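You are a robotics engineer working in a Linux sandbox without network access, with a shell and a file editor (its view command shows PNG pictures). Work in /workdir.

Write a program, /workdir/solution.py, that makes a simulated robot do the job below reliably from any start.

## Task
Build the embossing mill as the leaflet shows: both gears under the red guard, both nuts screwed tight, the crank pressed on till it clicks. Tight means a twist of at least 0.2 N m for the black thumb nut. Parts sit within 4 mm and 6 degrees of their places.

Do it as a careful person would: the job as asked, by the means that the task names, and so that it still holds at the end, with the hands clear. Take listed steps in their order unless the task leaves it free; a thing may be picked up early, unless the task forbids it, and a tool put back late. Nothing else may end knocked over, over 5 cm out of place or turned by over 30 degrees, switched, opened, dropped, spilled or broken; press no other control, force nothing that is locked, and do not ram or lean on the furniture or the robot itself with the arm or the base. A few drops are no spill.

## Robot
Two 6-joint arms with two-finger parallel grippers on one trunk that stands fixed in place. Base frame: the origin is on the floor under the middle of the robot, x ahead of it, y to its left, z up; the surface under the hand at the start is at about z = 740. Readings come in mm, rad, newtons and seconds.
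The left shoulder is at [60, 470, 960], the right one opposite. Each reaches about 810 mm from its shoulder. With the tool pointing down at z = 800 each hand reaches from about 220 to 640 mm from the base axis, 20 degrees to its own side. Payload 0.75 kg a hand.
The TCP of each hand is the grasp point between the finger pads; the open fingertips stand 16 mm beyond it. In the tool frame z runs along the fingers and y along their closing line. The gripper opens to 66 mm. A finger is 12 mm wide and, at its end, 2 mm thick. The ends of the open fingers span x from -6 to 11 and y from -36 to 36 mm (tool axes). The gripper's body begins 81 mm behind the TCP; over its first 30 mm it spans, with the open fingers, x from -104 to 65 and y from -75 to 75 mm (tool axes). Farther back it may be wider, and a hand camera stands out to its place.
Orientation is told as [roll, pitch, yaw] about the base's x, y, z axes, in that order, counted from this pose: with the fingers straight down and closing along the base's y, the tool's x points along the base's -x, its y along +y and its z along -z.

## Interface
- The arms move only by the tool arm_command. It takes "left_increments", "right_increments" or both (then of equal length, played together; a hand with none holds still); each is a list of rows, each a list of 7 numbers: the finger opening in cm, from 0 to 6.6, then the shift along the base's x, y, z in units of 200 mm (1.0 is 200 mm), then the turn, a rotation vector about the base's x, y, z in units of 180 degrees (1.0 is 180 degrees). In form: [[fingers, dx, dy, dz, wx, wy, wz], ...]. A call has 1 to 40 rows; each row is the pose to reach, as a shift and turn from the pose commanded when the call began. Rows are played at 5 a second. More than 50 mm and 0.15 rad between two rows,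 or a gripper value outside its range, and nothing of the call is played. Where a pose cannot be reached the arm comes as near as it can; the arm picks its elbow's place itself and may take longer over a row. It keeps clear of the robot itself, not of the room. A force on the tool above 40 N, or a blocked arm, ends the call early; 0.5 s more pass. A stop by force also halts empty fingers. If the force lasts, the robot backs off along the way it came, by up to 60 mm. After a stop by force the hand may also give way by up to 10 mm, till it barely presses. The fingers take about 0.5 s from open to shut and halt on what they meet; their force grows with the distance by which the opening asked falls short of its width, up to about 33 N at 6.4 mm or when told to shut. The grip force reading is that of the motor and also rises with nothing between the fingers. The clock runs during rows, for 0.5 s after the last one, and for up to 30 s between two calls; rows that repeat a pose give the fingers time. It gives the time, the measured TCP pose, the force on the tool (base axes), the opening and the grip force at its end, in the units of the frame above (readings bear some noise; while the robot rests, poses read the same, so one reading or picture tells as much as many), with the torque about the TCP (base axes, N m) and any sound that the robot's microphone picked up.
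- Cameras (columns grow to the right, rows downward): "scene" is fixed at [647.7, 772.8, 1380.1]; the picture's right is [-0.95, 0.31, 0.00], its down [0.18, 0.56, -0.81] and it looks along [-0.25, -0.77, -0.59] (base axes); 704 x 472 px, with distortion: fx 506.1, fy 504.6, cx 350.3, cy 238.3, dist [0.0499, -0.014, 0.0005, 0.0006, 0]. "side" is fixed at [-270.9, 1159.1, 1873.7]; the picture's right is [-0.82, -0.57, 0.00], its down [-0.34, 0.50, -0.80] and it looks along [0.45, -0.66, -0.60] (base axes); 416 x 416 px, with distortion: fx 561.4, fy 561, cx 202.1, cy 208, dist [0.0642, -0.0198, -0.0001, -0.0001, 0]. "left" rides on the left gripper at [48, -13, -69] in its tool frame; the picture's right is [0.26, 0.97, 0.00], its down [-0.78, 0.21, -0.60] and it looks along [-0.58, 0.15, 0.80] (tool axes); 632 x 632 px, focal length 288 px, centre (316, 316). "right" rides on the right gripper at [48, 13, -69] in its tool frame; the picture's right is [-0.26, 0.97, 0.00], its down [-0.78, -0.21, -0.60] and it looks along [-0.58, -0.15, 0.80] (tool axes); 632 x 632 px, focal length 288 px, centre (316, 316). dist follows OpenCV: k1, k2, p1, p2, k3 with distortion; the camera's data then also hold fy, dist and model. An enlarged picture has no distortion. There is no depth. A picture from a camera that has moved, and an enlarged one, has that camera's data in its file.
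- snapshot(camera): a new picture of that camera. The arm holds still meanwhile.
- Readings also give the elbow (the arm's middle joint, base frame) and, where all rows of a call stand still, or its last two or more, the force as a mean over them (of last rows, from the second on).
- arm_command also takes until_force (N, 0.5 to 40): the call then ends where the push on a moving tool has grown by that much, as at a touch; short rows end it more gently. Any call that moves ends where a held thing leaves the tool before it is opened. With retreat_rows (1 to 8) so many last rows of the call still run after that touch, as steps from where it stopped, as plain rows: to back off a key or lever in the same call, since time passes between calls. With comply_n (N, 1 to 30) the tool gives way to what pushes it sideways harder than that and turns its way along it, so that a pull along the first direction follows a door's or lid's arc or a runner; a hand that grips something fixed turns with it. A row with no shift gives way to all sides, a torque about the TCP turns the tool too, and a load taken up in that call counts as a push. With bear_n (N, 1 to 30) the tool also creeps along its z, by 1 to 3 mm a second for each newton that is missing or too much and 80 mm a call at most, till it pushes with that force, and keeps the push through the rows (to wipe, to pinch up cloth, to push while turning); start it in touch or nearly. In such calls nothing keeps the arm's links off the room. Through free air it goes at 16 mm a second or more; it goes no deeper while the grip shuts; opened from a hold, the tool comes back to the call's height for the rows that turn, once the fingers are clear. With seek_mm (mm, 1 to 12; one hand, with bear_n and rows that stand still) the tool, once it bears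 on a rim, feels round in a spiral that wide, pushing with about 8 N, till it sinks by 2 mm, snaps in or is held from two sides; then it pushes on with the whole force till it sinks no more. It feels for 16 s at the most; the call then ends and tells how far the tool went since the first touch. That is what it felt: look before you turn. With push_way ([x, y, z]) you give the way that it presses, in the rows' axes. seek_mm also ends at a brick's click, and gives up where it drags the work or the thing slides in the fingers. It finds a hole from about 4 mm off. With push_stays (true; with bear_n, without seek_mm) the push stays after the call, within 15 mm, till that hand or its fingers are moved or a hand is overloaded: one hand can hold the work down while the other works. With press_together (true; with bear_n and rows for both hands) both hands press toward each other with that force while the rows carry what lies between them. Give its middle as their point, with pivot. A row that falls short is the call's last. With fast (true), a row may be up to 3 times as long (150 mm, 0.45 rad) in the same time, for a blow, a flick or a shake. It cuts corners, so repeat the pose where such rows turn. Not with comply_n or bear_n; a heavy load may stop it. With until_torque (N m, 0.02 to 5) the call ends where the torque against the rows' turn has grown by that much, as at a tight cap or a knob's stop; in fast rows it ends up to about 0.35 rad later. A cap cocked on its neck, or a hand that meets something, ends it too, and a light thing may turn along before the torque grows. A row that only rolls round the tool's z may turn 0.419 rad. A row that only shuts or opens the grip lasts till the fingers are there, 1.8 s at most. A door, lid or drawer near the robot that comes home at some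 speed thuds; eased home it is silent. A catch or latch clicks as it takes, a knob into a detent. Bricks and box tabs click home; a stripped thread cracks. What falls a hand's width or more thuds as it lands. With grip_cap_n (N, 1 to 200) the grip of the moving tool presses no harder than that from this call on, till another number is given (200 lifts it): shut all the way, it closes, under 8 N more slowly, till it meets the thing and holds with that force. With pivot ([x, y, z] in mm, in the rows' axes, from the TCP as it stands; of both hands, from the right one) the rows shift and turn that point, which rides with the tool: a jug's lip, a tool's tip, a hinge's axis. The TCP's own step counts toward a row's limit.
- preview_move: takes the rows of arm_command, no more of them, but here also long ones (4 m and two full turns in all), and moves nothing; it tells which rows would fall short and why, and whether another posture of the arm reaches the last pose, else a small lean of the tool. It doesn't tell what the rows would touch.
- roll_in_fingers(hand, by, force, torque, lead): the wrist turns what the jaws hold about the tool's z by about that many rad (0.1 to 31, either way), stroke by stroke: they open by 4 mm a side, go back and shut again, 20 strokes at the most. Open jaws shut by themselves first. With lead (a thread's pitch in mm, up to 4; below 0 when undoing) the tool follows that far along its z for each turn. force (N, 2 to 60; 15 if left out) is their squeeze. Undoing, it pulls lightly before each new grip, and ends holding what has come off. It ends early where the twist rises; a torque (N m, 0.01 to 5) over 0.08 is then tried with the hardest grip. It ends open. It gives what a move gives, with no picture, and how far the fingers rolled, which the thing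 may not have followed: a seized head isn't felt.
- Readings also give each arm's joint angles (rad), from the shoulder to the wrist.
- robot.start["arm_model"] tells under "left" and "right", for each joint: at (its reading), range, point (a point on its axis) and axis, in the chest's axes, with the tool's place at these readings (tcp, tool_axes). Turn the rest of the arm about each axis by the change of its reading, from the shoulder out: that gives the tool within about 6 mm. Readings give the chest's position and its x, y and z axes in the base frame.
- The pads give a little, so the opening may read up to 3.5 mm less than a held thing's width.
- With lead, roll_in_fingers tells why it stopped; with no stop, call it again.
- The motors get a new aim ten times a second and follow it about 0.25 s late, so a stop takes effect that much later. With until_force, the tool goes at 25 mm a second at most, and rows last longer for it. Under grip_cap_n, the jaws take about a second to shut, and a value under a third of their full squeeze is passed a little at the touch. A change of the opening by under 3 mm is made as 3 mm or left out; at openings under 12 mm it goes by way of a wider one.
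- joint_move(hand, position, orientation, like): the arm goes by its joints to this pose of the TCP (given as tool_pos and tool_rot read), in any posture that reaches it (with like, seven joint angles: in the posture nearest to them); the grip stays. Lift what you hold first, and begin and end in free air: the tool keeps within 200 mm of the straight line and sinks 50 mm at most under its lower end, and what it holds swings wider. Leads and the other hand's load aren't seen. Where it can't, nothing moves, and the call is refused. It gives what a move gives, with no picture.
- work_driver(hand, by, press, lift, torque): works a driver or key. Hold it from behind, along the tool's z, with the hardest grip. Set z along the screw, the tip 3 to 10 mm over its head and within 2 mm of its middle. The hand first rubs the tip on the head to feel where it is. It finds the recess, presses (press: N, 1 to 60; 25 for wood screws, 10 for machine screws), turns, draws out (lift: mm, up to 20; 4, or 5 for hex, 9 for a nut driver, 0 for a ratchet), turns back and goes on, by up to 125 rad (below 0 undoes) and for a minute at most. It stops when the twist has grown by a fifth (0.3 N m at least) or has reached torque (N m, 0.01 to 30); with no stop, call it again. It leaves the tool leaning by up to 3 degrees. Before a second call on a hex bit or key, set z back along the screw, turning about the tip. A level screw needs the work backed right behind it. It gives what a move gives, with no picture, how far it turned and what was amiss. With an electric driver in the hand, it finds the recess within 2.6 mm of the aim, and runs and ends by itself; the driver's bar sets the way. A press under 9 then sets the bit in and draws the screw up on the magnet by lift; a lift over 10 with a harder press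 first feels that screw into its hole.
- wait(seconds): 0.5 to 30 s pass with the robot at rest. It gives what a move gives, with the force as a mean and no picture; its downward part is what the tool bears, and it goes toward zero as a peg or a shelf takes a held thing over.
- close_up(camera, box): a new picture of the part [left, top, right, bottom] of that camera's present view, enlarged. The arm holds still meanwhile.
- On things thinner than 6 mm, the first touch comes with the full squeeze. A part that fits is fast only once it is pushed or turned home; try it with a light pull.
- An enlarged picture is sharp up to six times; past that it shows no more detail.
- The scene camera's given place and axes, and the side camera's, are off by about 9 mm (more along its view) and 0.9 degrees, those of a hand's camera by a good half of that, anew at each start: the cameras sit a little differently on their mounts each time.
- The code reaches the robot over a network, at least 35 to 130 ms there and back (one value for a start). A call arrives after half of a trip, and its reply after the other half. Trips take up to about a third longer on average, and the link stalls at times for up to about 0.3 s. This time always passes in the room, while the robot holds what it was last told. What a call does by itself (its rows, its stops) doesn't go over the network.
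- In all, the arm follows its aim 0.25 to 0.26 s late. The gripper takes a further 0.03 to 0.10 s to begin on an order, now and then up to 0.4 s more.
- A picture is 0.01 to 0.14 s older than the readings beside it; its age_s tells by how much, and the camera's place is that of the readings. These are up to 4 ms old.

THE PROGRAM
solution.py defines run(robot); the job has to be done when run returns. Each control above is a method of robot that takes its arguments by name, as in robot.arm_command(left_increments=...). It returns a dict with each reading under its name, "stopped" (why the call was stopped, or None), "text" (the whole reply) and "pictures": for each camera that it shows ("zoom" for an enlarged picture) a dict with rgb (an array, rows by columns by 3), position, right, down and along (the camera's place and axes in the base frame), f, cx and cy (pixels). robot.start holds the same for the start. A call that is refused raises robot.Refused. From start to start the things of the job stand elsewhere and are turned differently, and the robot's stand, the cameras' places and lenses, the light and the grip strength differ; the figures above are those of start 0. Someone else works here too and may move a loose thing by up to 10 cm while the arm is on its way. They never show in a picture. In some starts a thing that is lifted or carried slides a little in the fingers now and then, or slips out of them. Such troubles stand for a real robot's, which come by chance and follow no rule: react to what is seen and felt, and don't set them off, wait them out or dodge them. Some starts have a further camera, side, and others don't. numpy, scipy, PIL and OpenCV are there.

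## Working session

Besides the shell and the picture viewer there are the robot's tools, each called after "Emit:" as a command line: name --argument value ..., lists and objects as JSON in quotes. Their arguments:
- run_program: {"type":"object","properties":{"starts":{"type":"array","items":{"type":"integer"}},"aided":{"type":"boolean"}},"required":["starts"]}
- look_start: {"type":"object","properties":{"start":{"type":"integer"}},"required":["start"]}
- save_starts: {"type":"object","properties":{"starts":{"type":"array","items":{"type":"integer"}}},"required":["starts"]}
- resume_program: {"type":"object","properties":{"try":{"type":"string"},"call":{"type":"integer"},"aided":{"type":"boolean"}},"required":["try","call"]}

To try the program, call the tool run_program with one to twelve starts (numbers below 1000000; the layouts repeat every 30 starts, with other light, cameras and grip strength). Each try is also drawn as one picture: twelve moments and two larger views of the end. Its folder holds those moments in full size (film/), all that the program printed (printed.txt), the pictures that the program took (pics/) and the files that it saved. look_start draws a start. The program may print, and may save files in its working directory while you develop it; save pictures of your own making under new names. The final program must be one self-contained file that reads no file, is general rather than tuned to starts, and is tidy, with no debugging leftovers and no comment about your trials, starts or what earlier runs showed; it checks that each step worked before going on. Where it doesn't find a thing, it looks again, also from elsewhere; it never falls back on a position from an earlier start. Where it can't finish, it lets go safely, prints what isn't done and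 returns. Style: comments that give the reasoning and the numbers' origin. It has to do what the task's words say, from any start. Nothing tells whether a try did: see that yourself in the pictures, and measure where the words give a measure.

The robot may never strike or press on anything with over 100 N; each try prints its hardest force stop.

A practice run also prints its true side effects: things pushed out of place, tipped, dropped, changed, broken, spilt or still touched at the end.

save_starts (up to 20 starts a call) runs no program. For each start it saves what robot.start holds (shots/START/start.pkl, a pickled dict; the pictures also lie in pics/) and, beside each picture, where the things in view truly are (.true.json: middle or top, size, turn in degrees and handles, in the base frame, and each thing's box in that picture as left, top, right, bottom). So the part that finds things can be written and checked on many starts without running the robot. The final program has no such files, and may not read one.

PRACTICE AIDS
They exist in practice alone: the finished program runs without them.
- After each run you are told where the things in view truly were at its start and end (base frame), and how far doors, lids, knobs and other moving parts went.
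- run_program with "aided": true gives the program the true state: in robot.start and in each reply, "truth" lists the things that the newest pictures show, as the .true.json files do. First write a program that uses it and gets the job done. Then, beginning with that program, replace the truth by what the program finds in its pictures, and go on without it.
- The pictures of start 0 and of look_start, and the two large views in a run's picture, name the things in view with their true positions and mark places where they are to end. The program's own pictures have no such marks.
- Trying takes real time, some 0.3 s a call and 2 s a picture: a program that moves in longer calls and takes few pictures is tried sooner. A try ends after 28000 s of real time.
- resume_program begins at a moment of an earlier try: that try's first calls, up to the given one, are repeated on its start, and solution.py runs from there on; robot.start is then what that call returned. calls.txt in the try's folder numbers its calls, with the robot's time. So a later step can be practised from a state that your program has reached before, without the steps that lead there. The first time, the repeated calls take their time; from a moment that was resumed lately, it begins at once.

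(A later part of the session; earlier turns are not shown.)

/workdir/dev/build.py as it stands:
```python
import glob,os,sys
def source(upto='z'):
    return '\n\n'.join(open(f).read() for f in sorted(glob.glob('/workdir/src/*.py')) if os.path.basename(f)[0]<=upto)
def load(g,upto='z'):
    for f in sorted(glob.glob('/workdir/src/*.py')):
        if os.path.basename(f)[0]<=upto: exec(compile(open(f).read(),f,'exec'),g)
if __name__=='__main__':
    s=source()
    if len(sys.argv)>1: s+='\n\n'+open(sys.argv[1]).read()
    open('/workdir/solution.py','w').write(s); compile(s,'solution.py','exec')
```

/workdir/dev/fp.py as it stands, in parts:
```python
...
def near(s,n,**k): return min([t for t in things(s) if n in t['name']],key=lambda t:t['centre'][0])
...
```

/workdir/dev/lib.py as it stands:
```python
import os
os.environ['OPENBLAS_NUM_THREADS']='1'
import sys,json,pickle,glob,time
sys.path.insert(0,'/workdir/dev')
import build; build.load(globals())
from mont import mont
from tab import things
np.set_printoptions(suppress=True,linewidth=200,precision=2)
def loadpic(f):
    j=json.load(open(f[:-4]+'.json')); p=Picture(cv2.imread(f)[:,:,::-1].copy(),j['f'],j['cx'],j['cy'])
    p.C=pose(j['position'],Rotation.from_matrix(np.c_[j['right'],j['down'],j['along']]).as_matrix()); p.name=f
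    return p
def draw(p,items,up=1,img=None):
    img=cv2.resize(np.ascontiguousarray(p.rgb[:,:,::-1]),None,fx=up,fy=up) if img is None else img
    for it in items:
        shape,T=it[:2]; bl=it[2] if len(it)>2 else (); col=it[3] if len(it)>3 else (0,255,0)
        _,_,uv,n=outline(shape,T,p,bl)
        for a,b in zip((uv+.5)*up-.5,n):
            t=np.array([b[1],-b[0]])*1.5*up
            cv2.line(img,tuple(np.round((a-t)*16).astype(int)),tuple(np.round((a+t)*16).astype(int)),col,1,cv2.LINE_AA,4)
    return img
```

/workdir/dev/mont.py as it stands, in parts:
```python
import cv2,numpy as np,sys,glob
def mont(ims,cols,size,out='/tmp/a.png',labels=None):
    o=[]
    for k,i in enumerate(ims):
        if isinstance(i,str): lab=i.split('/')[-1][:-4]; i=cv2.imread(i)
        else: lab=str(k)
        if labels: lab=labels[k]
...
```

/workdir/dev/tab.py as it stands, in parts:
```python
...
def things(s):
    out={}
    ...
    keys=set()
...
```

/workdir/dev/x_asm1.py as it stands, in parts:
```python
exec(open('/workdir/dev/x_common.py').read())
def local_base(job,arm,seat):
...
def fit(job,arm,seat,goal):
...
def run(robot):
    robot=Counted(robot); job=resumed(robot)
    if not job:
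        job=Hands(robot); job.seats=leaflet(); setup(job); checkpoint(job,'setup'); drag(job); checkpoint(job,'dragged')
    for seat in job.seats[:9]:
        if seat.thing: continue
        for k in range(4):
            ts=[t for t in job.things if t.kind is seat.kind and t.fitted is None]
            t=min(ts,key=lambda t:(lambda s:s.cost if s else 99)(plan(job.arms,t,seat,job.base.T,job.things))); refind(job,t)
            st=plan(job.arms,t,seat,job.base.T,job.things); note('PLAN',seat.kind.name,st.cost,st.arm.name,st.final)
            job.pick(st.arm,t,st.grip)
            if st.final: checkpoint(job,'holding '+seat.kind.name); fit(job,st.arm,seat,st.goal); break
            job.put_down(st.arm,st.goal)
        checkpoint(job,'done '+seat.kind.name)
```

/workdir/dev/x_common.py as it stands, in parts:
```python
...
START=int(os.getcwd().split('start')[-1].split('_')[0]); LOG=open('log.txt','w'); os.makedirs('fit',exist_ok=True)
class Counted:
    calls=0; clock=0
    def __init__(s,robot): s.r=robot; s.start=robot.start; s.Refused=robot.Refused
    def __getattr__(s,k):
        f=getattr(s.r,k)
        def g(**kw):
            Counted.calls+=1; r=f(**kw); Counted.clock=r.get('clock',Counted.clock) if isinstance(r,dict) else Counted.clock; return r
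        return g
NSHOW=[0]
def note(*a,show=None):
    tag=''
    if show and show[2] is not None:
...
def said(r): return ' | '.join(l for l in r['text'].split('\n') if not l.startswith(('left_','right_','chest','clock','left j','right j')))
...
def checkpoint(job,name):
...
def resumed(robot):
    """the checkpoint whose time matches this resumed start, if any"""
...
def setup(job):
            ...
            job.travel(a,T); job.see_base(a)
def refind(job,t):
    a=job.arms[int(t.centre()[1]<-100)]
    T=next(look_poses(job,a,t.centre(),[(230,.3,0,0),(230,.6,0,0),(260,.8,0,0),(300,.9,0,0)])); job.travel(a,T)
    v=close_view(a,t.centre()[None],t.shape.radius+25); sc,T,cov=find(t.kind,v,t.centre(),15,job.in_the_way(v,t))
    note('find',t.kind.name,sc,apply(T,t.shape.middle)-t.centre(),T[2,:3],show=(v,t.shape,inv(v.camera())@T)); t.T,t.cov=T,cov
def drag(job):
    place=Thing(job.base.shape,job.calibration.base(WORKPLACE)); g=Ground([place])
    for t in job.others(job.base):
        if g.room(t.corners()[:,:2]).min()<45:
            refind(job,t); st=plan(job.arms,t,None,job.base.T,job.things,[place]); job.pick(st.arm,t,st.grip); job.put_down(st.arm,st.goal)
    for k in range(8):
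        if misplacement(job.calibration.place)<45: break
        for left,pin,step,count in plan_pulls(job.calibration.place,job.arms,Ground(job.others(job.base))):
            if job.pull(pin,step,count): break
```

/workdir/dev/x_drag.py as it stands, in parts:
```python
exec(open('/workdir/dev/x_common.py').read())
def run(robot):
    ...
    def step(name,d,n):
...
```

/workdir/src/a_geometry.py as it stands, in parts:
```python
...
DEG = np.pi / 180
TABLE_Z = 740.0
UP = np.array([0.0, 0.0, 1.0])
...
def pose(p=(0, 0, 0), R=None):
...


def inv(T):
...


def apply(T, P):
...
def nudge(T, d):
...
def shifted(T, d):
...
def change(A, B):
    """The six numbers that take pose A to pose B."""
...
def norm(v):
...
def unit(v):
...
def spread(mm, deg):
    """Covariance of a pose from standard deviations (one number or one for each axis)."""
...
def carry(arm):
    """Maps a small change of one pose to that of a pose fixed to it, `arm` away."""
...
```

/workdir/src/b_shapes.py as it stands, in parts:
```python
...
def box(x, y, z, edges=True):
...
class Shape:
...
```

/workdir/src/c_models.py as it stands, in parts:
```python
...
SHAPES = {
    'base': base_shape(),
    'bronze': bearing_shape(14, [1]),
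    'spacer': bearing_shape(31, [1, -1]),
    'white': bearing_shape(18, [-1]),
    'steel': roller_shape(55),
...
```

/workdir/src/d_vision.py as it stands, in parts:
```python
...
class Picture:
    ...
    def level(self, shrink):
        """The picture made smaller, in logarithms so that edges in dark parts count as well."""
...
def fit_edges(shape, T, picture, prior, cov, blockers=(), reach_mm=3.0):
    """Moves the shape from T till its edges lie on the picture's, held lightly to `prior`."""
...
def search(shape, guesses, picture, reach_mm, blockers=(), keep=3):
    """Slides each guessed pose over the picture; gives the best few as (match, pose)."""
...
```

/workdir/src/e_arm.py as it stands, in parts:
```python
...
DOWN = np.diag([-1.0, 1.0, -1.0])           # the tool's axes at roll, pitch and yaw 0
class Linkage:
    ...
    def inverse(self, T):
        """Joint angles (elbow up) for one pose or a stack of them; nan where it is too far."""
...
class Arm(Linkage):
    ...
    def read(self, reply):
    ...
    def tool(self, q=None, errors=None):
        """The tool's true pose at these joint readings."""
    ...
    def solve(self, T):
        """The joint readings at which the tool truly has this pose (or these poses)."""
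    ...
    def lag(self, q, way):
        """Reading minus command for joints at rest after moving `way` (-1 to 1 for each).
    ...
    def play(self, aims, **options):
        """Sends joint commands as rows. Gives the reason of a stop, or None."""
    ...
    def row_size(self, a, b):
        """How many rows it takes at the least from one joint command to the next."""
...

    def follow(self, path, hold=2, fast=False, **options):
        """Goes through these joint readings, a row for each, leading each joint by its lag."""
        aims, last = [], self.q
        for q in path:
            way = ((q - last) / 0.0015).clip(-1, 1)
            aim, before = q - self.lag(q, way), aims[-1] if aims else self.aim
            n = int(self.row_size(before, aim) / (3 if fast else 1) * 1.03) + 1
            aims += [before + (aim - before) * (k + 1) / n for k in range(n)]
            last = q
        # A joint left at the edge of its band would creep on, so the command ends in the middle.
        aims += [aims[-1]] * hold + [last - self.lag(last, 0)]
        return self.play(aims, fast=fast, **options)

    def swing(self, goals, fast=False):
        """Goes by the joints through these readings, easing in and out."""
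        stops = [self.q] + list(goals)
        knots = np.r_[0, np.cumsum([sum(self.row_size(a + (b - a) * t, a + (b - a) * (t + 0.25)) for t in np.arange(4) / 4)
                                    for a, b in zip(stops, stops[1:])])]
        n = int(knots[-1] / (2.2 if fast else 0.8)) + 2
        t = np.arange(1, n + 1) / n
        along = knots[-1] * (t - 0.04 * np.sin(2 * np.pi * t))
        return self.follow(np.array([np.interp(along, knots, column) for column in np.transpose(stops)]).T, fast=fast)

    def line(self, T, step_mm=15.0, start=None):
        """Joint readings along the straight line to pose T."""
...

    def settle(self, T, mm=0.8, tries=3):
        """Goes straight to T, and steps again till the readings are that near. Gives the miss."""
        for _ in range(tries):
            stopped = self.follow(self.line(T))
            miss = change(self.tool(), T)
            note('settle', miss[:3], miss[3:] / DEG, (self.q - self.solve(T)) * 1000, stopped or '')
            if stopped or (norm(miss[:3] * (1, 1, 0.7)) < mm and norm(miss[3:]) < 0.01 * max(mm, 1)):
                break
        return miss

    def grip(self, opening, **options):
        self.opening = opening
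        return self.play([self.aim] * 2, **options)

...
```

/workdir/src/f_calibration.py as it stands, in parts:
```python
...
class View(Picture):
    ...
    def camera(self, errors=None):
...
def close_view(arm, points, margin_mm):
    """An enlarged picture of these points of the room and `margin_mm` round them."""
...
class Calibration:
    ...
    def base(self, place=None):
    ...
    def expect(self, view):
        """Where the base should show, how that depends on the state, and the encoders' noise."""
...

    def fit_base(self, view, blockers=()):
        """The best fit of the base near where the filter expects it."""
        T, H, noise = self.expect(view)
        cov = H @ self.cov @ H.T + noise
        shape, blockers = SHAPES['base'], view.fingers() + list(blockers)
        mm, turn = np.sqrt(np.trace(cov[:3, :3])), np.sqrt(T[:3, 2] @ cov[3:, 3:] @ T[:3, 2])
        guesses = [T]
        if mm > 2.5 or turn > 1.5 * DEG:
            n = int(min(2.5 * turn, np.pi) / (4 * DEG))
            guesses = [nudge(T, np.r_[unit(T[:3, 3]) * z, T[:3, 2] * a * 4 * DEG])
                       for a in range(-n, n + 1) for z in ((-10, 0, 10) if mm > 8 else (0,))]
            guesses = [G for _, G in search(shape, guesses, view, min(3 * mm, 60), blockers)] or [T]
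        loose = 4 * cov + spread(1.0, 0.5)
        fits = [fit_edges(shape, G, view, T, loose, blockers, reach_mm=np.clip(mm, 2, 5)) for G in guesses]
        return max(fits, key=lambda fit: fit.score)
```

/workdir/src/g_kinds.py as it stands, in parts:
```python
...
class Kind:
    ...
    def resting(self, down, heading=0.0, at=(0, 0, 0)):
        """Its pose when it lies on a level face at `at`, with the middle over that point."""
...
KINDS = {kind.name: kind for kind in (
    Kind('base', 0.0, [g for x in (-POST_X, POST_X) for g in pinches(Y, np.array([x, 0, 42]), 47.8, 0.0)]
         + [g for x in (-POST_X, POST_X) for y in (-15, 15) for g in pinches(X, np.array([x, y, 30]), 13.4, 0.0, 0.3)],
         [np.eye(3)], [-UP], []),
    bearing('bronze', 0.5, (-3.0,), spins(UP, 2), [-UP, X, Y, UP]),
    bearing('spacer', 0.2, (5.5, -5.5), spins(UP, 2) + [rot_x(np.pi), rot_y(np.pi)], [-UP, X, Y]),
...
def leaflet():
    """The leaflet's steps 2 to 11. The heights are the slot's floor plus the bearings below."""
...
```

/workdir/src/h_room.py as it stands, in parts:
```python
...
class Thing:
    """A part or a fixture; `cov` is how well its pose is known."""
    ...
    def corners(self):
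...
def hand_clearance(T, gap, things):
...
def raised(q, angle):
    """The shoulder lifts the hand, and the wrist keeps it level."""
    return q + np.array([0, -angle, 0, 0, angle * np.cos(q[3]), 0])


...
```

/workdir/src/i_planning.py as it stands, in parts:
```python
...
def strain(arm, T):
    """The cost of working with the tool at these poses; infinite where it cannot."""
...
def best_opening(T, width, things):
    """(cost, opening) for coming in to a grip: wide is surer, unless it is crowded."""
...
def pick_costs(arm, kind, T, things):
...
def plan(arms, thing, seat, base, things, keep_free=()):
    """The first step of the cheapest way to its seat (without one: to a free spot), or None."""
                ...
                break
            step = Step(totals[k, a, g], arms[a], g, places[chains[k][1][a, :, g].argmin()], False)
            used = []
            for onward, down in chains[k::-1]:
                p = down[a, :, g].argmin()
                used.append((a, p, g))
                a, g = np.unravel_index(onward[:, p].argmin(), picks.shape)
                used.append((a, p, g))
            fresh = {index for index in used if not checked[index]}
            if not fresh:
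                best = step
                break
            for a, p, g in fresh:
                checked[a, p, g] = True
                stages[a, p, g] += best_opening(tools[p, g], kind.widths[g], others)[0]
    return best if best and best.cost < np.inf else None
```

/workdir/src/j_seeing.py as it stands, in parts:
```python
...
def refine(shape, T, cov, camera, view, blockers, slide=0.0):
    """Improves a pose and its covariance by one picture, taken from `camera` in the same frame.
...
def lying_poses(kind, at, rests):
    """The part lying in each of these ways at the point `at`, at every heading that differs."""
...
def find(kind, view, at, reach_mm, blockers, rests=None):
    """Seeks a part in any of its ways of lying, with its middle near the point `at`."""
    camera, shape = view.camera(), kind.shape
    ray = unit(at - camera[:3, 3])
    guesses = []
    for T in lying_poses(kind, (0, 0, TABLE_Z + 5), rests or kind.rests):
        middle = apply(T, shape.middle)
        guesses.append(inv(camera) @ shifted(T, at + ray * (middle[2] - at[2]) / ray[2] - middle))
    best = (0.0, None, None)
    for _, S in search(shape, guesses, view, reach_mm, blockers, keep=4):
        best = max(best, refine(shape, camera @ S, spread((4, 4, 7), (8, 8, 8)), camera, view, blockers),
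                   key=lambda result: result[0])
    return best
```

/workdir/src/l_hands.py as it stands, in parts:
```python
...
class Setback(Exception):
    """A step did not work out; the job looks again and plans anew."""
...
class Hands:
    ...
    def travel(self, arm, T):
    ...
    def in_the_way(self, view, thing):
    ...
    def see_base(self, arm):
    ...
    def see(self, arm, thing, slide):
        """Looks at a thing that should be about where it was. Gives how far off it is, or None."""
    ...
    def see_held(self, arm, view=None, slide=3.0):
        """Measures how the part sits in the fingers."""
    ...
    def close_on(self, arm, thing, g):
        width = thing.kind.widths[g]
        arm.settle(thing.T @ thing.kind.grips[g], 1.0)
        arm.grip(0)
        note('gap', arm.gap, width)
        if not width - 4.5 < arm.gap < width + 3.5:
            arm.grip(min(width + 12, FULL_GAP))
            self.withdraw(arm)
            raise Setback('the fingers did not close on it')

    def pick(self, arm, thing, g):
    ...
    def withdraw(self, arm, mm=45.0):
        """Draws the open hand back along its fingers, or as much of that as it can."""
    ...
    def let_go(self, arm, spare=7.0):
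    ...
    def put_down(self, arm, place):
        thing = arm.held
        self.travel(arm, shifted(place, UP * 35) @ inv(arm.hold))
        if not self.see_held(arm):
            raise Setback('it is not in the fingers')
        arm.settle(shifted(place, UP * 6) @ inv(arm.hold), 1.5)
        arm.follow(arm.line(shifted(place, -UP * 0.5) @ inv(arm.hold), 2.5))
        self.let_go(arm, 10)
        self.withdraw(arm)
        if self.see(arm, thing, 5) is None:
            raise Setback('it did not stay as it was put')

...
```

```bash
cd /workdir; cat > /tmp/q2.py <<'E'
import sys; sys.path.insert(0,'/workdir/dev')
from lib import *
np.set_printoptions(formatter=dict(float=lambda v:f'{v:5.1f}'))
for s in(8,28):
    d=pickle.load(open(f'/workdir/shots/{s}/start.pkl','rb')); log=pickle.load(open(f'/workdir/runs/011_start{s}/log.pkl','rb')); L=Linkage('left',d)
    t=[t for t in things(s) if 'base' in t['name']][0]; c=np.array([t['centre'][0]-50,t['centre'][1]+40,940.])
    for i,l in enumerate(log):
        c=c+l['d']
        if i==0: q0=l['q']; c0=c
        if i<36 and s==8 or i>=len(log)-12 and i%2==1: print(i,c-c0,'p',l['p']-c,'q',(l['q']-q0)*1000,'c',(L.inverse(pose(c,DOWN))-q0)*1000,round(l['clock'],1))
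E
python3 /tmp/q2.py
```

```text
0 [  0.0   0.0   0.0] p [  0.0   0.9  -3.1] q [  0.0   0.0   0.0   0.0   0.0   0.0] c [  1.6  -8.5   3.1  -0.0  -7.0   2.6] 4.0
1 [  0.0   0.0   0.0] p [ -0.1   1.1  -3.8] q [  0.0   0.0   0.0   0.0  -2.0   0.0] c [  1.6  -8.5   3.1  -0.0  -7.0   2.6] 4.9
2 [  0.0   0.0   0.0] p [ -0.2   1.2  -4.1] q [  0.0   0.0   2.0   0.0  -2.0   0.0] c [  1.6  -8.5   3.1  -0.0  -7.0   2.6] 5.7
3 [  0.0   0.0   0.0] p [ -0.3   1.2  -4.3] q [  0.0   1.0   2.0   0.0  -2.0   0.0] c [  1.6  -8.5   3.1  -0.0  -7.0   2.6] 6.6
4 [  0.0   0.0   0.0] p [ -0.5   0.9  -4.7] q [  0.0   1.0   2.0   0.0  -2.0   0.0] c [  1.6  -8.5   3.1  -0.0  -7.0   2.6] 7.4
5 [  0.0   0.0  -0.4] p [ -0.6   0.9  -4.6] q [  0.0   1.0   2.0   0.0  -2.0   0.0] c [  1.6  -8.2   3.8  -0.0  -8.1   2.6] 8.3
6 [  0.0   0.0  -0.8] p [ -0.6   0.9  -4.4] q [  0.0   1.0   2.0   0.0  -4.0   0.0] c [  1.6  -7.8   4.6  -0.0  -9.2   2.6] 9.2
7 [  0.0   0.0  -1.2] p [ -0.7   1.2  -4.6] q [  0.0   1.0   6.0   2.0  -7.0   0.0] c [  1.6  -7.4   5.3  -0.0 -10.3   2.6] 10.1
8 [  0.0   0.0  -1.6] p [ -0.8   1.3  -4.5] q [  0.0   1.0   6.0   2.0  -7.0   0.0] c [  1.6  -7.1   6.1  -0.0 -11.4   2.6] 10.9
9 [  0.0   0.0  -2.0] p [ -0.7   1.5  -4.9] q [  0.0   1.0   7.0   2.0  -9.0   0.0] c [  1.6  -6.7   6.8  -0.0 -12.5   2.6] 11.8
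10 [  0.0   0.0  -2.4] p [ -0.7   1.5  -4.7] q [  0.0   3.0   9.0   2.0  -9.0   0.0] c [  1.6  -6.4   7.5  -0.0 -13.6   2.6] 12.6
11 [  0.0   0.0  -2.8] p [ -0.7   1.3  -4.5] q [  0.0   3.0   9.0   2.0 -11.0   0.0] c [  1.6  -6.0   8.3  -0.0 -14.6   2.6] 13.5
12 [  0.0   0.0  -3.2] p [ -0.9   1.1  -4.4] q [  2.0   3.0   9.0   2.0 -11.0   0.0] c [  1.6  -5.7   9.0  -0.0 -15.7   2.6] 14.4
13 [  0.0   0.0  -3.6] p [ -0.9   1.1  -4.2] q [  2.0   3.0   9.0   2.0 -11.0   0.0] c [  1.6  -5.3   9.7  -0.0 -16.8   2.6] 15.2
14 [  0.0   0.0  -4.0] p [ -1.0   1.1  -4.0] q [  2.0   3.0   9.0   2.0 -11.0   0.0] c [  1.6  -4.9  10.4  -0.0 -17.9   2.6] 16.1
15 [  0.0   0.0  -4.4] p [ -0.8   1.0  -3.9] q [  2.0   3.0  11.0   2.0 -12.0   0.0] c [  1.6  -4.6  11.2  -0.0 -19.0   2.6] 17.0
16 [  0.0   0.0  -4.8] p [ -1.0   1.2  -4.1] q [  2.0   3.0  13.0   2.0 -16.0   0.0] c [  1.6  -4.2  11.9  -0.0 -20.1   2.6] 17.8
17 [  0.4   0.4  -4.8] p [ -1.5   0.9  -4.5] q [  2.0   5.0  13.0   2.0 -16.0   0.0] c [  0.6  -4.6  12.6  -0.0 -20.4   1.6] 18.7
18 [  0.8   0.8  -4.8] p [ -2.2   1.0  -5.3] q [  2.0   5.0  14.0   2.0 -16.0   0.0] c [ -0.5  -5.0  13.3  -0.0 -20.7   0.5] 19.6
19 [  1.2   1.2  -4.8] p [ -2.6   0.7  -5.5] q [  0.0   5.0  16.0   2.0 -18.0   0.0] c [ -1.6  -5.4  13.9  -0.0 -21.0  -0.6] 20.4
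20 [  1.6   1.6  -4.8] p [ -1.8   1.3  -6.5] q [ -1.0   5.0  18.0   2.0 -18.0  -2.0] c [ -2.6  -5.7  14.6  -0.0 -21.3  -1.6] 21.3
21 [  2.0   2.0  -4.8] p [ -2.2   1.1  -6.8] q [ -1.0   5.0  20.0   2.0 -19.0  -2.0] c [ -3.7  -6.1  15.3  -0.0 -21.6  -2.7] 22.1
22 [  2.4   2.4  -4.8] p [ -2.6   0.8  -7.0] q [ -1.0   5.0  20.0   2.0 -19.0  -2.0] c [ -4.8  -6.5  16.0  -0.0 -21.9  -3.8] 23.0
23 [  2.8   2.8  -4.8] p [ -2.6   0.8  -7.2] q [ -3.0   5.0  20.0   2.0 -19.0  -4.0] c [ -5.9  -6.9  16.6  -0.0 -22.2  -4.9] 23.9
24 [  3.2   3.2  -4.8] p [ -2.5   0.9  -7.5] q [ -5.0   5.0  21.0   2.0 -21.0  -4.0] c [ -6.9  -7.2  17.3  -0.0 -22.5  -5.9] 24.8
25 [  3.6   3.6  -4.8] p [ -2.4   1.0  -7.7] q [ -5.0   5.0  21.0   2.0 -21.0  -6.0] c [ -8.0  -7.6  17.9  -0.0 -22.7  -7.0] 25.6
26 [  4.0   4.0  -4.8] p [ -2.2   0.7  -7.8] q [ -7.0   5.0  21.0   2.0 -21.0  -7.0] c [ -9.1  -8.0  18.6  -0.0 -23.0  -8.1] 26.5
27 [  4.4   4.4  -4.8] p [ -2.5   0.5  -7.9] q [ -7.0   6.0  21.0   2.0 -21.0  -7.0] c [-10.2  -8.3  19.2  -0.0 -23.3  -9.2] 27.4
28 [  4.8   4.8  -4.8] p [ -2.6   0.8  -7.9] q [ -8.0   6.0  21.0   2.0 -21.0  -9.0] c [-11.2  -8.7  19.9  -0.0 -23.6 -10.2] 28.2
29 [  5.2   5.2  -4.8] p [ -2.1   0.8  -8.2] q [-10.0   6.0  23.0   2.0 -21.0 -11.0] c [-12.3  -9.1  20.5  -0.0 -23.9 -11.3] 29.1
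30 [  5.6   5.6  -4.8] p [ -2.5   0.6  -8.4] q [-10.0   6.0  23.0   2.0 -21.0 -11.0] c [-13.4  -9.4  21.2  -0.0 -24.1 -12.4] 29.9
31 [  6.0   6.0  -4.8] p [ -2.8   1.3  -9.5] q [-12.0   6.0  27.0   2.0 -23.0 -13.0] c [-14.5  -9.8  21.8  -0.0 -24.4 -13.5] 30.8
32 [  6.4   6.4  -4.8] p [ -3.2   1.0  -9.6] q [-12.0   6.0  27.0   2.0 -23.0 -13.0] c [-15.5 -10.1  22.4  -0.0 -24.7 -14.5] 31.6
33 [  6.0   6.0  -4.8] p [ -2.7   1.5  -9.7] q [-12.0   6.0  27.0   2.0 -23.0 -13.0] c [-14.5  -9.8  21.8  -0.0 -24.4 -13.5] 32.5
34 [  5.6   5.6  -4.8] p [ -2.3   2.0  -9.8] q [-12.0   6.0  28.0   2.0 -23.0 -13.0] c [-13.4  -9.4  21.2  -0.0 -24.1 -12.4] 33.4
35 [  5.2   5.2  -4.8] p [ -1.8   2.4  -9.9] q [-14.0   6.0  28.0   2.0 -23.0 -13.0] c [-12.3  -9.1  20.5  -0.0 -23.9 -11.3] 34.2
49 [  0.0   0.0  25.2] p [ -1.7   5.2 -24.0] q [ -1.0   8.0 -29.0   2.0  56.0  -4.0] c [  1.6 -27.3 -49.2  -0.0  64.1   2.6] 46.7
51 [  0.0   0.0  25.2] p [ -1.4   4.0 -22.8] q [ -1.0   6.0 -33.0   2.0  56.0  -2.0] c [  1.6 -27.3 -49.2  -0.0  64.1   2.6] 49.2
53 [  0.0   0.0  25.2] p [ -2.2   4.6 -23.6] q [ -1.0   6.0 -29.0   2.0  56.0  -2.0] c [  1.6 -27.3 -49.2  -0.0  64.1   2.6] 51.6
55 [  0.0   0.0  25.2] p [ -1.9   4.0 -22.5] q [ -1.0   6.0 -33.0   2.0  57.0  -2.0] c [  1.6 -27.3 -49.2  -0.0  64.1   2.6] 54.0
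57 [  0.0   0.0  25.2] p [ -1.7   3.7 -22.4] q [  0.0   6.0 -33.0   2.0  56.0   0.0] c [  1.6 -27.3 -49.2  -0.0  64.1   2.6] 56.5
59 [  0.0   0.0  25.2] p [ -2.1   3.7 -22.9] q [  0.0   6.0 -31.0   2.0  56.0   0.0] c [  1.6 -27.3 -49.2  -0.0  64.1   2.6] 59.0
47 [-13.0  13.0  30.0] p [ -1.7   4.0 -29.8] q [  9.0 -56.0  94.0   0.0   7.0   7.0] c [  9.7 -107.0  81.4   2.0  13.1   9.7] 49.0
49 [-13.0  13.0  30.0] p [ -3.1   4.4 -29.0] q [ 11.0 -61.0 101.0   0.0   6.0   9.0] c [  9.7 -107.0  81.4   2.0  13.1   9.7] 52.7
51 [-13.0  13.0  30.0] p [ -2.1   3.2 -26.4] q [ 11.0 -63.0  92.0   0.0   9.0   9.0] c [  9.7 -107.0  81.4   2.0  13.1   9.7] 56.4
53 [-13.0  13.0  30.0] p [ -2.2   2.9 -25.2] q [ 11.0 -63.0  90.0   0.0  13.0   9.0] c [  9.7 -107.0  81.4   2.0  13.1   9.7] 60.2
55 [-13.0  13.0  30.0] p [ -2.0   2.7 -24.1] q [ 11.0 -63.0  87.0   0.0  13.0   9.0] c [  9.7 -107.0  81.4   2.0  13.1   9.7] 63.9
57 [-13.0  13.0  30.0] p [ -3.4   4.4 -27.7] q [ 11.0 -65.0 101.0   0.0   7.0   9.0] c [  9.7 -107.0  81.4   2.0  13.1   9.7] 67.7
```

```bash
cd /workdir; cat > /tmp/q3.py <<'E'
import sys; sys.path.insert(0,'/workdir/dev')
from lib import *
for k,v in KINDS.items(): print(k,len(v.grips))
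class R: start=pickle.load(open('/workdir/shots/21/start.pkl','rb'))
arms=[Arm(R,'left'),Arm(R,'right')]
k=KINDS['nut']
for z in (0,-1,-2,-3):
    T=k.resting(-UP,0.3,(295,151,740+z)); c=pick_costs(arms[0],k,T,[]); print(z,np.sort(c)[:5])
T=k.resting(-UP,0.3,(295,151,740)); tools=T@k.grips; s=strain(arms[0],tools); print(np.isfinite(s).sum(), [round(hand_clearance(t,39,[]),1) for t in tools[np.argsort(s)[:10]]])
E
python3 /tmp/q3.py; grep -a -i "tilt\|lean" shots/21/pics/000_scene.true.json | head -3; python3 dev/mont.py 3 400 runs/013_start21/fit/00{6,7}.jpg runs/013_start1/fit/013.jpg
```

```text
base 156
bronze 128
spacer 192
white 128
steel 336
brass 336
plate 320
nut 384
guard 437
table 582
crank 218
0 [0.05 0.05 0.05 0.05 0.06]
-1 [0.07 0.07 0.08 0.08 0.09]
-2 [0.19 0.19 0.2  0.2  0.21]
-3 [0.37 0.37 0.38 0.38 0.39]
79 [3.5, 3.5, 3.5, 3.5, 3.5, 3.5, 3.5, 3.5, 5.1, 5.1]
{"time_s": 0.0, "things": [{"name": "mill base", "centre": [576.0, -84.0, 798.0], "size": [148.0, 144.0, 116.0], "yaw": 82.0, "tilt": 0, "foot_top_z": [740.0, 856.0], "box": [272, 186, 364, 272]}, {"name": "bronze bearing", "centre": [469.0, 182.0, 755.0], "size": [21.0, 30.0, 14.0], "yaw": 94.0, "tilt": 0, "foot_top_z": [748.0, 762.0], "box": [302, 335, 322, 354]}, {"name": "bronze bearing", "centre": [575.0, 230.0, 755.0], "size": [21.0, 30.0, 14.0], "yaw": 132.0, "tilt": 0, "foot_top_z": [748.0, 762.0], "box": [233, 338, 254, 356]}, {"name": "black spacer bearing", "centre": [427.0, 243.0, 763.0], "size": [21.0, 30.0, 31.0], "yaw": 6.0, "tilt": 0, "foot_top_z": [748.0, 779.0], "box": [310, 363, 329, 392]}, {"name": "black spacer bearing", "centre": [508.0, 234.0, 763.0], "size": [21.0, 30.0, 31.0], "yaw": 61.0, "tilt": 0, "foot_top_z": [748.0, 779.0], "box": [266, 343, 288, 372]}, {"name": "white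 top bearing", "centre": [363.0, 134.0, 749.0], "size": [21.0, 30.0, 18.0], "yaw": 81.0, "tilt": 0, "foot_top_z": [740.0, 758.0], "box": [370, 333, 391, 354]}, {"name": "white top bearing", "centre": [519.0, 153.0, 757.0], "size": [21.0, 30.0, 18.0], "yaw": 12.0, "tilt": 0, "foot_top_z": [748.0, 766.0], "box": [285, 313, 301, 333]}, {"name": "plain steel roller", "centre": [426.0, -284.0, 769.0], "size": [30.0, 30.0, 122.0], "yaw": 176.0, "tilt": 90, "foot_top_z": [752.0, 786.0], "box": [396, 178, 424, 214]}, {"name": "engraved brass roller", "centre": [493.0, -298.0, 769.0], "size": [30.0, 30.0, 140.0], "yaw": 176.0, "tilt": 90, "foot_top_z": [752.0, 786.0], "box": [370, 167, 401, 206]}, {"name": "top plate", "centre": [581.0, -286.0, 760.0], "size": [108.0, 50.0, 8.0], "yaw": -94.0, "tilt": 0, "foot_top_z": [756.0, 764.0], "box": [332, 167, 370, 198]}, {"name": "feed table", "centre": [598.0, 302.0, 778.0], "size": [58.0, 44.0, 60.0], "yaw": -76.0, "tilt": 0, "foot_top_z": [748.0, 808.0], "box": [181, 341, 223, 387]}, {"name": "feed table", "centre": [640.0, 195.0, 778.0], "size": [58.0, 44.0, 60.0], "yaw": -100.0, "tilt": 0, "foot_top_z": [748.0, 808.0], "box": [196, 286, 239, 325]}, {"name": "gear guard", "centre": [646.0, 74.0, 797.0], "size": [19.0, 50.0, 99.0], "yaw": -110.0, "tilt": 0, "foot_top_z": [748.0, 847.0], "box": [235, 232, 266, 286]}, {"name": "black thumb nut", "centre": [295.0, 151.0, 747.0], "size": [26.0, 26.0, 14.0], "yaw": -61.0, "tilt": 0, "foot_top_z": [740.0, 754.0], "box": [407, 356, 424, 372]}, {"name": "black thumb nut", "centre": [540.0, 347.0, 755.0], "size": [26.0, 26.0, 14.0], "yaw": -177.0, "tilt": 0, "foot_top_z": [748.0, 762.0], "box": [214, 403, 233, 423]}, {"name": "crank", "centre": [570.0, -417.0, 758.0], "size": [68.0, 20.0, 62.0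], "yaw": -4.0, "tilt": 90, "foot_top_z": [748.0, 768.0], "box": [361, 146, 385, 168]}]}
```

View /tmp/a.png

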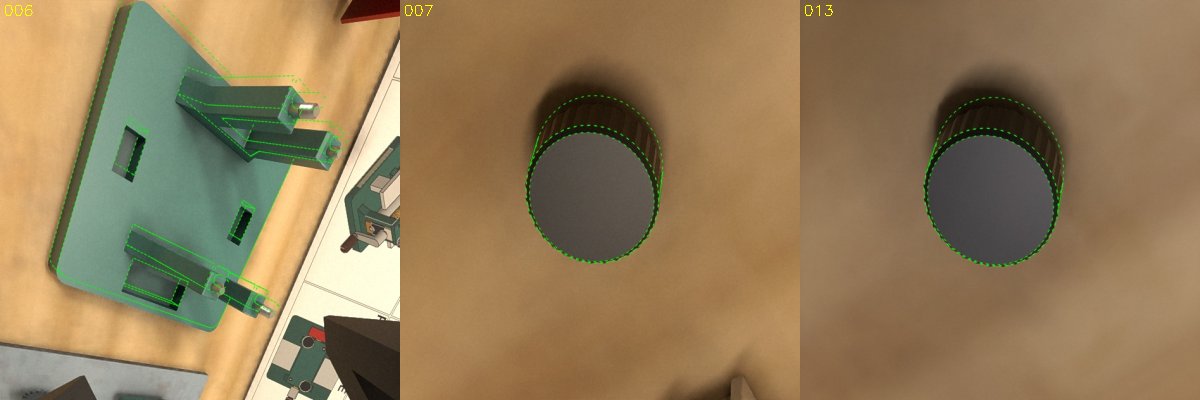

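```bash
cd /workdir; python3 - <<'E'
import re
def sub(f,a,b,n=1):
    s=open(f).read(); assert s.count(a)>=1,(f,a); open(f,'w').write(s.replace(a,b) if n==0 else s.replace(a,b,n))
open('dev/ed.py','w').write('''def sub(f,a,b,n=1):
    f='/workdir/'+f; s=open(f).read(); assert s.count(a)>=1,(f,a); assert n==0 or s.count(a)==1,('many',f,a); open(f,'w').write(s.replace(a,b))
def between(f,a,b,new):
    """replace from the start of a up to the start of b (b None: end of file)"""
    f='/workdir/'+f; s=open(f).read(); assert s.count(a)==1,(f,a,s.count(a)); i=s.index(a); j=s.index(b,i+1) if b else len(s); open(f,'w').write(s[:i]+new+s[j:])
''')
import sys; sys.path.insert(0,'dev')
from ed import *
between('src/e_arm.py','    def follow(self','    def swing(','''    def follow(self, path, hold=2, fast=False, **options):
        """Goes through these joint readings, a row for each, leading each joint by its lag."""
        aims, at, way = [], self.q, np.zeros(6)
        for q in path:
            moves = abs(q - at) > 0.001
            way, at = np.where(moves, np.sign(q - at), way), np.where(moves, q, at)
            aim = (q - self.lag(q, way)).clip(self.low + 0.02, self.high - 0.02)
            before = aims[-1] if aims else self.aim
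            n = int(self.row_size(before, aim) / (3 if fast else 1) * 1.05) + 1
            aims += [before + (aim - before) * (k + 1) / n for k in range(n)]
        # A joint left at the edge of its band would creep on, so the command ends in the middle.
        aims += [aims[-1]] * hold + [path[-1] - self.lag(path[-1], 0)]
        self.way = way
        return self.play(aims, fast=fast, **options)

''')
between('src/e_arm.py','    def settle(self','    def grip(','''    def settle(self, T, mm, tries=2):
        """Goes straight to T, and steps again till the readings are that near. Gives the miss."""
        for _ in range(tries):
            stopped = self.follow(self.line(T))
            miss = change(self.tool(), T)
            note('settle', miss[:3], miss[3:] / DEG, (self.q - self.solve(T)) * 1000, stopped or '')
            if stopped or (norm(miss[:3]) < mm and norm(miss[3:]) < 0.01 * mm):
                break
        return miss

''')
sub('src/i_planning.py','''            fresh = {index for index in used if not checked[index]}
            if not fresh:
                best = step
                break
            for a, p, g in fresh:
                checked[a, p, g] = True
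                stages[a, p, g] += best_opening(tools[p, g], kind.widths[g], others)[0]
''','''            # Room for the hand takes long to work out, so only the grips of this series get it.
            hoped = step.cost
            for a, p, g in {index for index in used if not checked[index]}:
                extra = best_opening(tools[p, g], kind.widths[g], others)[0]
                checked[a, p, g] = True
                stages[a, p, g] += extra
                step.cost += extra
            best = step if not best or step.cost < best.cost else best
            if best.cost < hoped + 0.4:
                break
''')
sub('src/h_room.py','''    return q + np.array([0, -angle, 0, 0, angle * np.cos(q[3]), 0])
''','''    return q + np.array([0, -angle, 0, 0, min(angle * np.cos(q[3]), max(2.05 - q[4], 0)), 0])
''')
sub('src/h_room.py','the wrist keeps it level."""','the wrist keeps it level as far as its range goes."""')
between('src/f_calibration.py','    def fit_base(',None,'''    def fit_base(self, view, blockers, doubt=0.0):
        """The best fit of the base near where the filter expects it, or `doubt` mm farther."""
        T, H, noise = self.expect(view)
        cov = H @ self.cov @ H.T + noise + spread(doubt / 2, doubt / 6)
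        shape = SHAPES['base']
        mm, turn = np.sqrt(np.trace(cov[:3, :3])), np.sqrt(T[:3, 2] @ cov[3:, 3:] @ T[:3, 2])
        guesses = [T]
        if mm > 2.5 or turn > 1.5 * DEG:
            n = int(min(2.5 * turn, np.pi) / (4 * DEG))
            guesses = [nudge(T, np.r_[unit(T[:3, 3]) * z, T[:3, 2] * a * 4 * DEG])
                       for a in range(-n, n + 1) for z in ((-10, 0, 10) if mm > 8 else (0,))]
            guesses = [G for _, G in search(shape, guesses, view, min(3 * mm, 60), blockers)] or [T]
        loose = 4 * cov + spread(1.0, 0.5)
        fits = [fit_edges(shape, G, view, T, loose, blockers, reach_mm=np.clip(mm, 2, 5)) for G in guesses]
        best = max(fits, key=lambda fit: fit.score)
        return best if best.score > 0.55 or doubt else self.fit_base(view, blockers, 12.0)
''')
between('src/j_seeing.py','    guesses = []\n    for T in lying_poses(kind, (0, 0',None,'''    best = (0.0, None, None)
    for rank, down in enumerate(rests or kind.rests):
        guesses = []
        for T in lying_poses(kind, (0, 0, TABLE_Z + 5), [down]):
            middle = apply(T, shape.middle)
            guesses.append(inv(camera) @ shifted(T, at + ray * (middle[2] - at[2]) / ray[2] - middle))
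        for _, S in search(shape, guesses, view, reach_mm, blockers, keep=2):
            score, T, cov = refine(shape, camera @ S, spread((4, 4, 7), (8, 8, 8)), camera, view, blockers)
            best = max(best, (score - 0.03 * (rank > 0), T, cov), key=lambda result: result[0])
    return best
''')
sub('dev/x_common.py',"Counted.calls+=1; r=f(**kw); Counted.clock=r.get('clock',Counted.clock) if isinstance(r,dict) else Counted.clock; return r",
"""Counted.calls+=1; r=f(**kw); Counted.clock=r.get('clock',Counted.clock)
            if k not in('snapshot','close_up'):
                t=said(r)
                if t.strip(' |'): note('    SAID',k,t[:400])
            return r""")
sub('dev/x_common.py',"st=plan(job.arms,t,None,job.base.T,job.things,[place])","st=plan(job.arms,t,None,job.base.T,job.things,[place]+MATS)")
sub('dev/x_common.py',"def refind(job,t):","""MATS=[Thing(Shape([box((380,700),(60,440),(0,8))]),pose((0,0,740))),Thing(Shape([box((380,700),(-480,-160),(0,8))]),pose((0,0,740)))]
FLOG=open('follow.txt','w'); _follow=Arm.follow
def follow_logged(s,path,**kw):
    q0=s.q; r=_follow(s,path,**kw); print(json.dumps(dict(c=Counted.calls,t=Counted.clock,arm=s.name,q0=list(q0),goal=list(path[-1]),prev=list(path[-2] if len(path)>1 else q0),n=len(path),way=list(s.way),q=list(s.q),trim=list(s.trim),w=s.held.kind.weight if s.held else 0,res=norm(s.resistance),kw=str(kw),stop=r)),file=FLOG,flush=True); return r
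Arm.follow=follow_logged
def refind(job,t):""")
sub('dev/x_common.py',"[(230,.3,0,0),(230,.6,0,0)","[(210,.45,0,0),(230,.3,0,0),(230,.6,0,0)")
sub('dev/x_asm1.py',"st=plan(job.arms,t,seat,job.base.T,job.things); note","st=plan(job.arms,t,seat,job.base.T,job.things,MATS); note")
E
cat > /tmp/q4.py <<'E'
import sys; sys.path.insert(0,'/workdir/dev')
from lib import *
class R: start=pickle.load(open('/workdir/shots/15/start.pkl','rb'))
a=Arm(R,'left'); print(R.start['text'][-900:])
E
python3 /tmp/q4.py; python3 dev/build.py dev/x_asm1.py; grep -n "def said" dev/x_common.py; ls runs/012_start8; python3 -c "
import pickle;l=pickle.load(open('runs/012_start8/log.pkl','rb'));print(type(l),len(l))" 2>/dev/null
```

```text
clock: 0.0
left_tool_pos: [334.0, 116.1, 1007.3]
left_tool_rot: [0.008, 0.009, -0.002]
left_wrist_force: [1.1, -0.6, -0.1]
left_wrist_torque: [0.06, 0.0, -0.02]
left_finger_gap: 66.0
left_gripper_force: 0.1
left_joint angles: [0.911, 0.319, 0.0, 1.314, 0.003, 1.52, 0.909]
left_elbow: [152.1, 351.0, 1226.0]
right_tool_pos: [335.3, -113.6, 1035.1]
right_tool_rot: [-0.01, 0.005, 0.0]
right_wrist_force: [-0.2, -1.5, -0.1]
right_wrist_torque: [-0.03, 0.04, 0.03]
right_finger_gap: 66.0
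right_gripper_force: 0.1
right_joint angles: [0.913, 0.328, 0.0, 1.211, -0.002, 1.614, 0.913]
right_elbow: [152.8, -349.2, 1225.0]
chest position: [-0.1, 0.1, 960.0]
chest axes: [[1.0, 0.0, 0.0], [0.0, 1.0, 0.0], [0.0, 0.0, 1.0]]
27:def said(r): return ' | '.join(l for l in r['text'].split('\n') if not l.startswith(('left_','right_','chest','clock','left j','right j')))
calls.txt
film
film.png
log.txt
pics
printed.txt
solution.py
```

```bash
cd /workdir; cat > dev/x_asm1.py <<'E'
exec(open('/workdir/dev/x_common.py').read())
def sight(job,arm,seat):
    thing=arm.held; low=thing.shape.corners[thing.shape.corners@seat.way<thing.shape.low@seat.way+20]
    entry=apply(job.base.T@shifted(seat.T,seat.way*seat.rise),low)
    view=close_view(arm,np.vstack([entry,apply(arm.tool()@arm.hold,low)]),18)
    job.see_held(arm,view,0)
    B=job.base.T; A=carry(B[:3,3]-entry.mean(0))
    sc,T,cov=refine(job.base.shape,B,A@spread(1.2,.25)@A.T,view.camera(),view,job.in_the_way(view,job.base))
    A=carry(entry.mean(0)-B[:3,3])
    note('local',sc,apply(T@inv(B),entry.mean(0))-entry.mean(0),change(B,T)[3:]/DEG,np.sqrt(np.diag(A@cov@A.T))[:3],show=(view,job.base.shape,inv(view.camera())@T))
    return inv(T)@arm.tool(view.q)@arm.hold
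def fit(job,arm,seat,goal):
    thing=arm.held; name=thing.kind.name
    job.travel(arm,job.base.T@shifted(goal,seat.way*(seat.rise+25))@inv(arm.hold)); job.see_held(arm); job.see_base(arm)
    B=job.base.T; aim=goal@inv(arm.hold)
    def go(*hs):
        return arm.follow(arm.solve(np.array([B@shifted(aim,seat.way*(seat.rise+h)) for h in hs])))
    def measure(tag):
        P=sight(job,arm,seat); e=change(goal,P); h=e[:3]@seat.way; side=e[:3]-h*seat.way; note('  '+tag,side,h-seat.rise,e[3:]/DEG,arm.force,'enc',change(B@aim,arm.tool())[:3])
        return P,h-seat.rise,norm(side),norm(e[3:]),h
    go(18,13,9,5)
    for k in range(8):
        P,h,side,turn,H=measure('HOVER'); aim=goal@inv(shifted(P,-seat.way*H))@aim
        if (side>.7 or turn>.02) and k%3<2: go(10,14,10,7,5); continue
        go(2,0,-2,-4,-6) if side<.7 else go(10,14,10,7,5,2,0,-2,-4,-6)
        P,h,side,turn,H=measure('DOWN')
        if h<-2.5: break
        go(0,8,14,10,7,5)
    else: raise Setback('stuck')
    go(*np.linspace(-6,seat.early-seat.rise-1,int(seat.rise/6)+2)[1:]); measure('SEAT')
    job.let_go(arm); job.withdraw(arm,30+seat.rise); thing.fitted=goal; thing.T=job.base.T@goal; seat.thing=thing; job.see_base(arm); job.see(arm,thing,3)
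def run(robot):
    robot=Counted(robot); job=resumed(robot)
    if not job:
        job=Hands(robot); job.seats=leaflet(); setup(job); checkpoint(job,'setup'); drag(job); checkpoint(job,'dragged')
    for seat in job.seats[:9]:
        if seat.thing: continue
        for k in range(4):
            ts=[t for t in job.things if t.kind is seat.kind and t.fitted is None]
            t=min(ts,key=lambda t:(lambda s:s.cost if s else 99)(plan(job.arms,t,seat,job.base.T,job.things,MATS))); refind(job,t)
            st=plan(job.arms,t,seat,job.base.T,job.things,MATS); note('PLAN',seat.kind.name,st.cost,st.arm.name,st.final)
            job.pick(st.arm,t,st.grip)
            if st.final: checkpoint(job,'holding '+seat.kind.name); fit(job,st.arm,seat,st.goal); break
            job.put_down(st.arm,st.goal)
        checkpoint(job,'done '+seat.kind.name)
E
python3 - <<'E'
import sys; sys.path.insert(0,'/workdir/dev')
from ed import *
sub('src/l_hands.py',"arm.settle(thing.T @ thing.kind.grips[g], 1.0)","arm.settle(thing.T @ thing.kind.grips[g], 2.5)")
sub('src/l_hands.py',"arm.settle(shifted(place, UP * 6) @ inv(arm.hold), 1.5)\n        arm.follow(arm.line(shifted(place, -UP * 0.5) @ inv(arm.hold), 2.5))","arm.follow(arm.line(shifted(place, UP * 8) @ inv(arm.hold)), hold=0)\n        arm.follow(arm.line(shifted(place, -UP * 1.5) @ inv(arm.hold), 3.0))")
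sub('dev/x_common.py',"def said(r): return ' | '.join(l for l in r['text'].split('\\n') if not l.startswith(('left_','right_','chest','clock','left j','right j')))","def said(r): return ' | '.join(l for l in r['text'].split('\\n') if not l.startswith(('left_','right_','chest','clock','left j','right j'))).strip()")
sub('dev/x_common.py',"if t.strip(' |'): note('    SAID',k,t[:400])","if t not in SEEN or r.get('stopped'): note('    SAID',k,t[:400]); SEEN.add(t)")
sub('dev/x_common.py',"class Counted:","SEEN=set()\nclass Counted:")
E
cat >> dev/x_asm1.py <<'E'
_run=run
def run(robot):
    try: _run(robot)
    except Exception:
        import traceback; note(traceback.format_exc()[-900:]); print('EXC')
E
python3 dev/build.py dev/x_asm1.py
```

```text
(no output)
```

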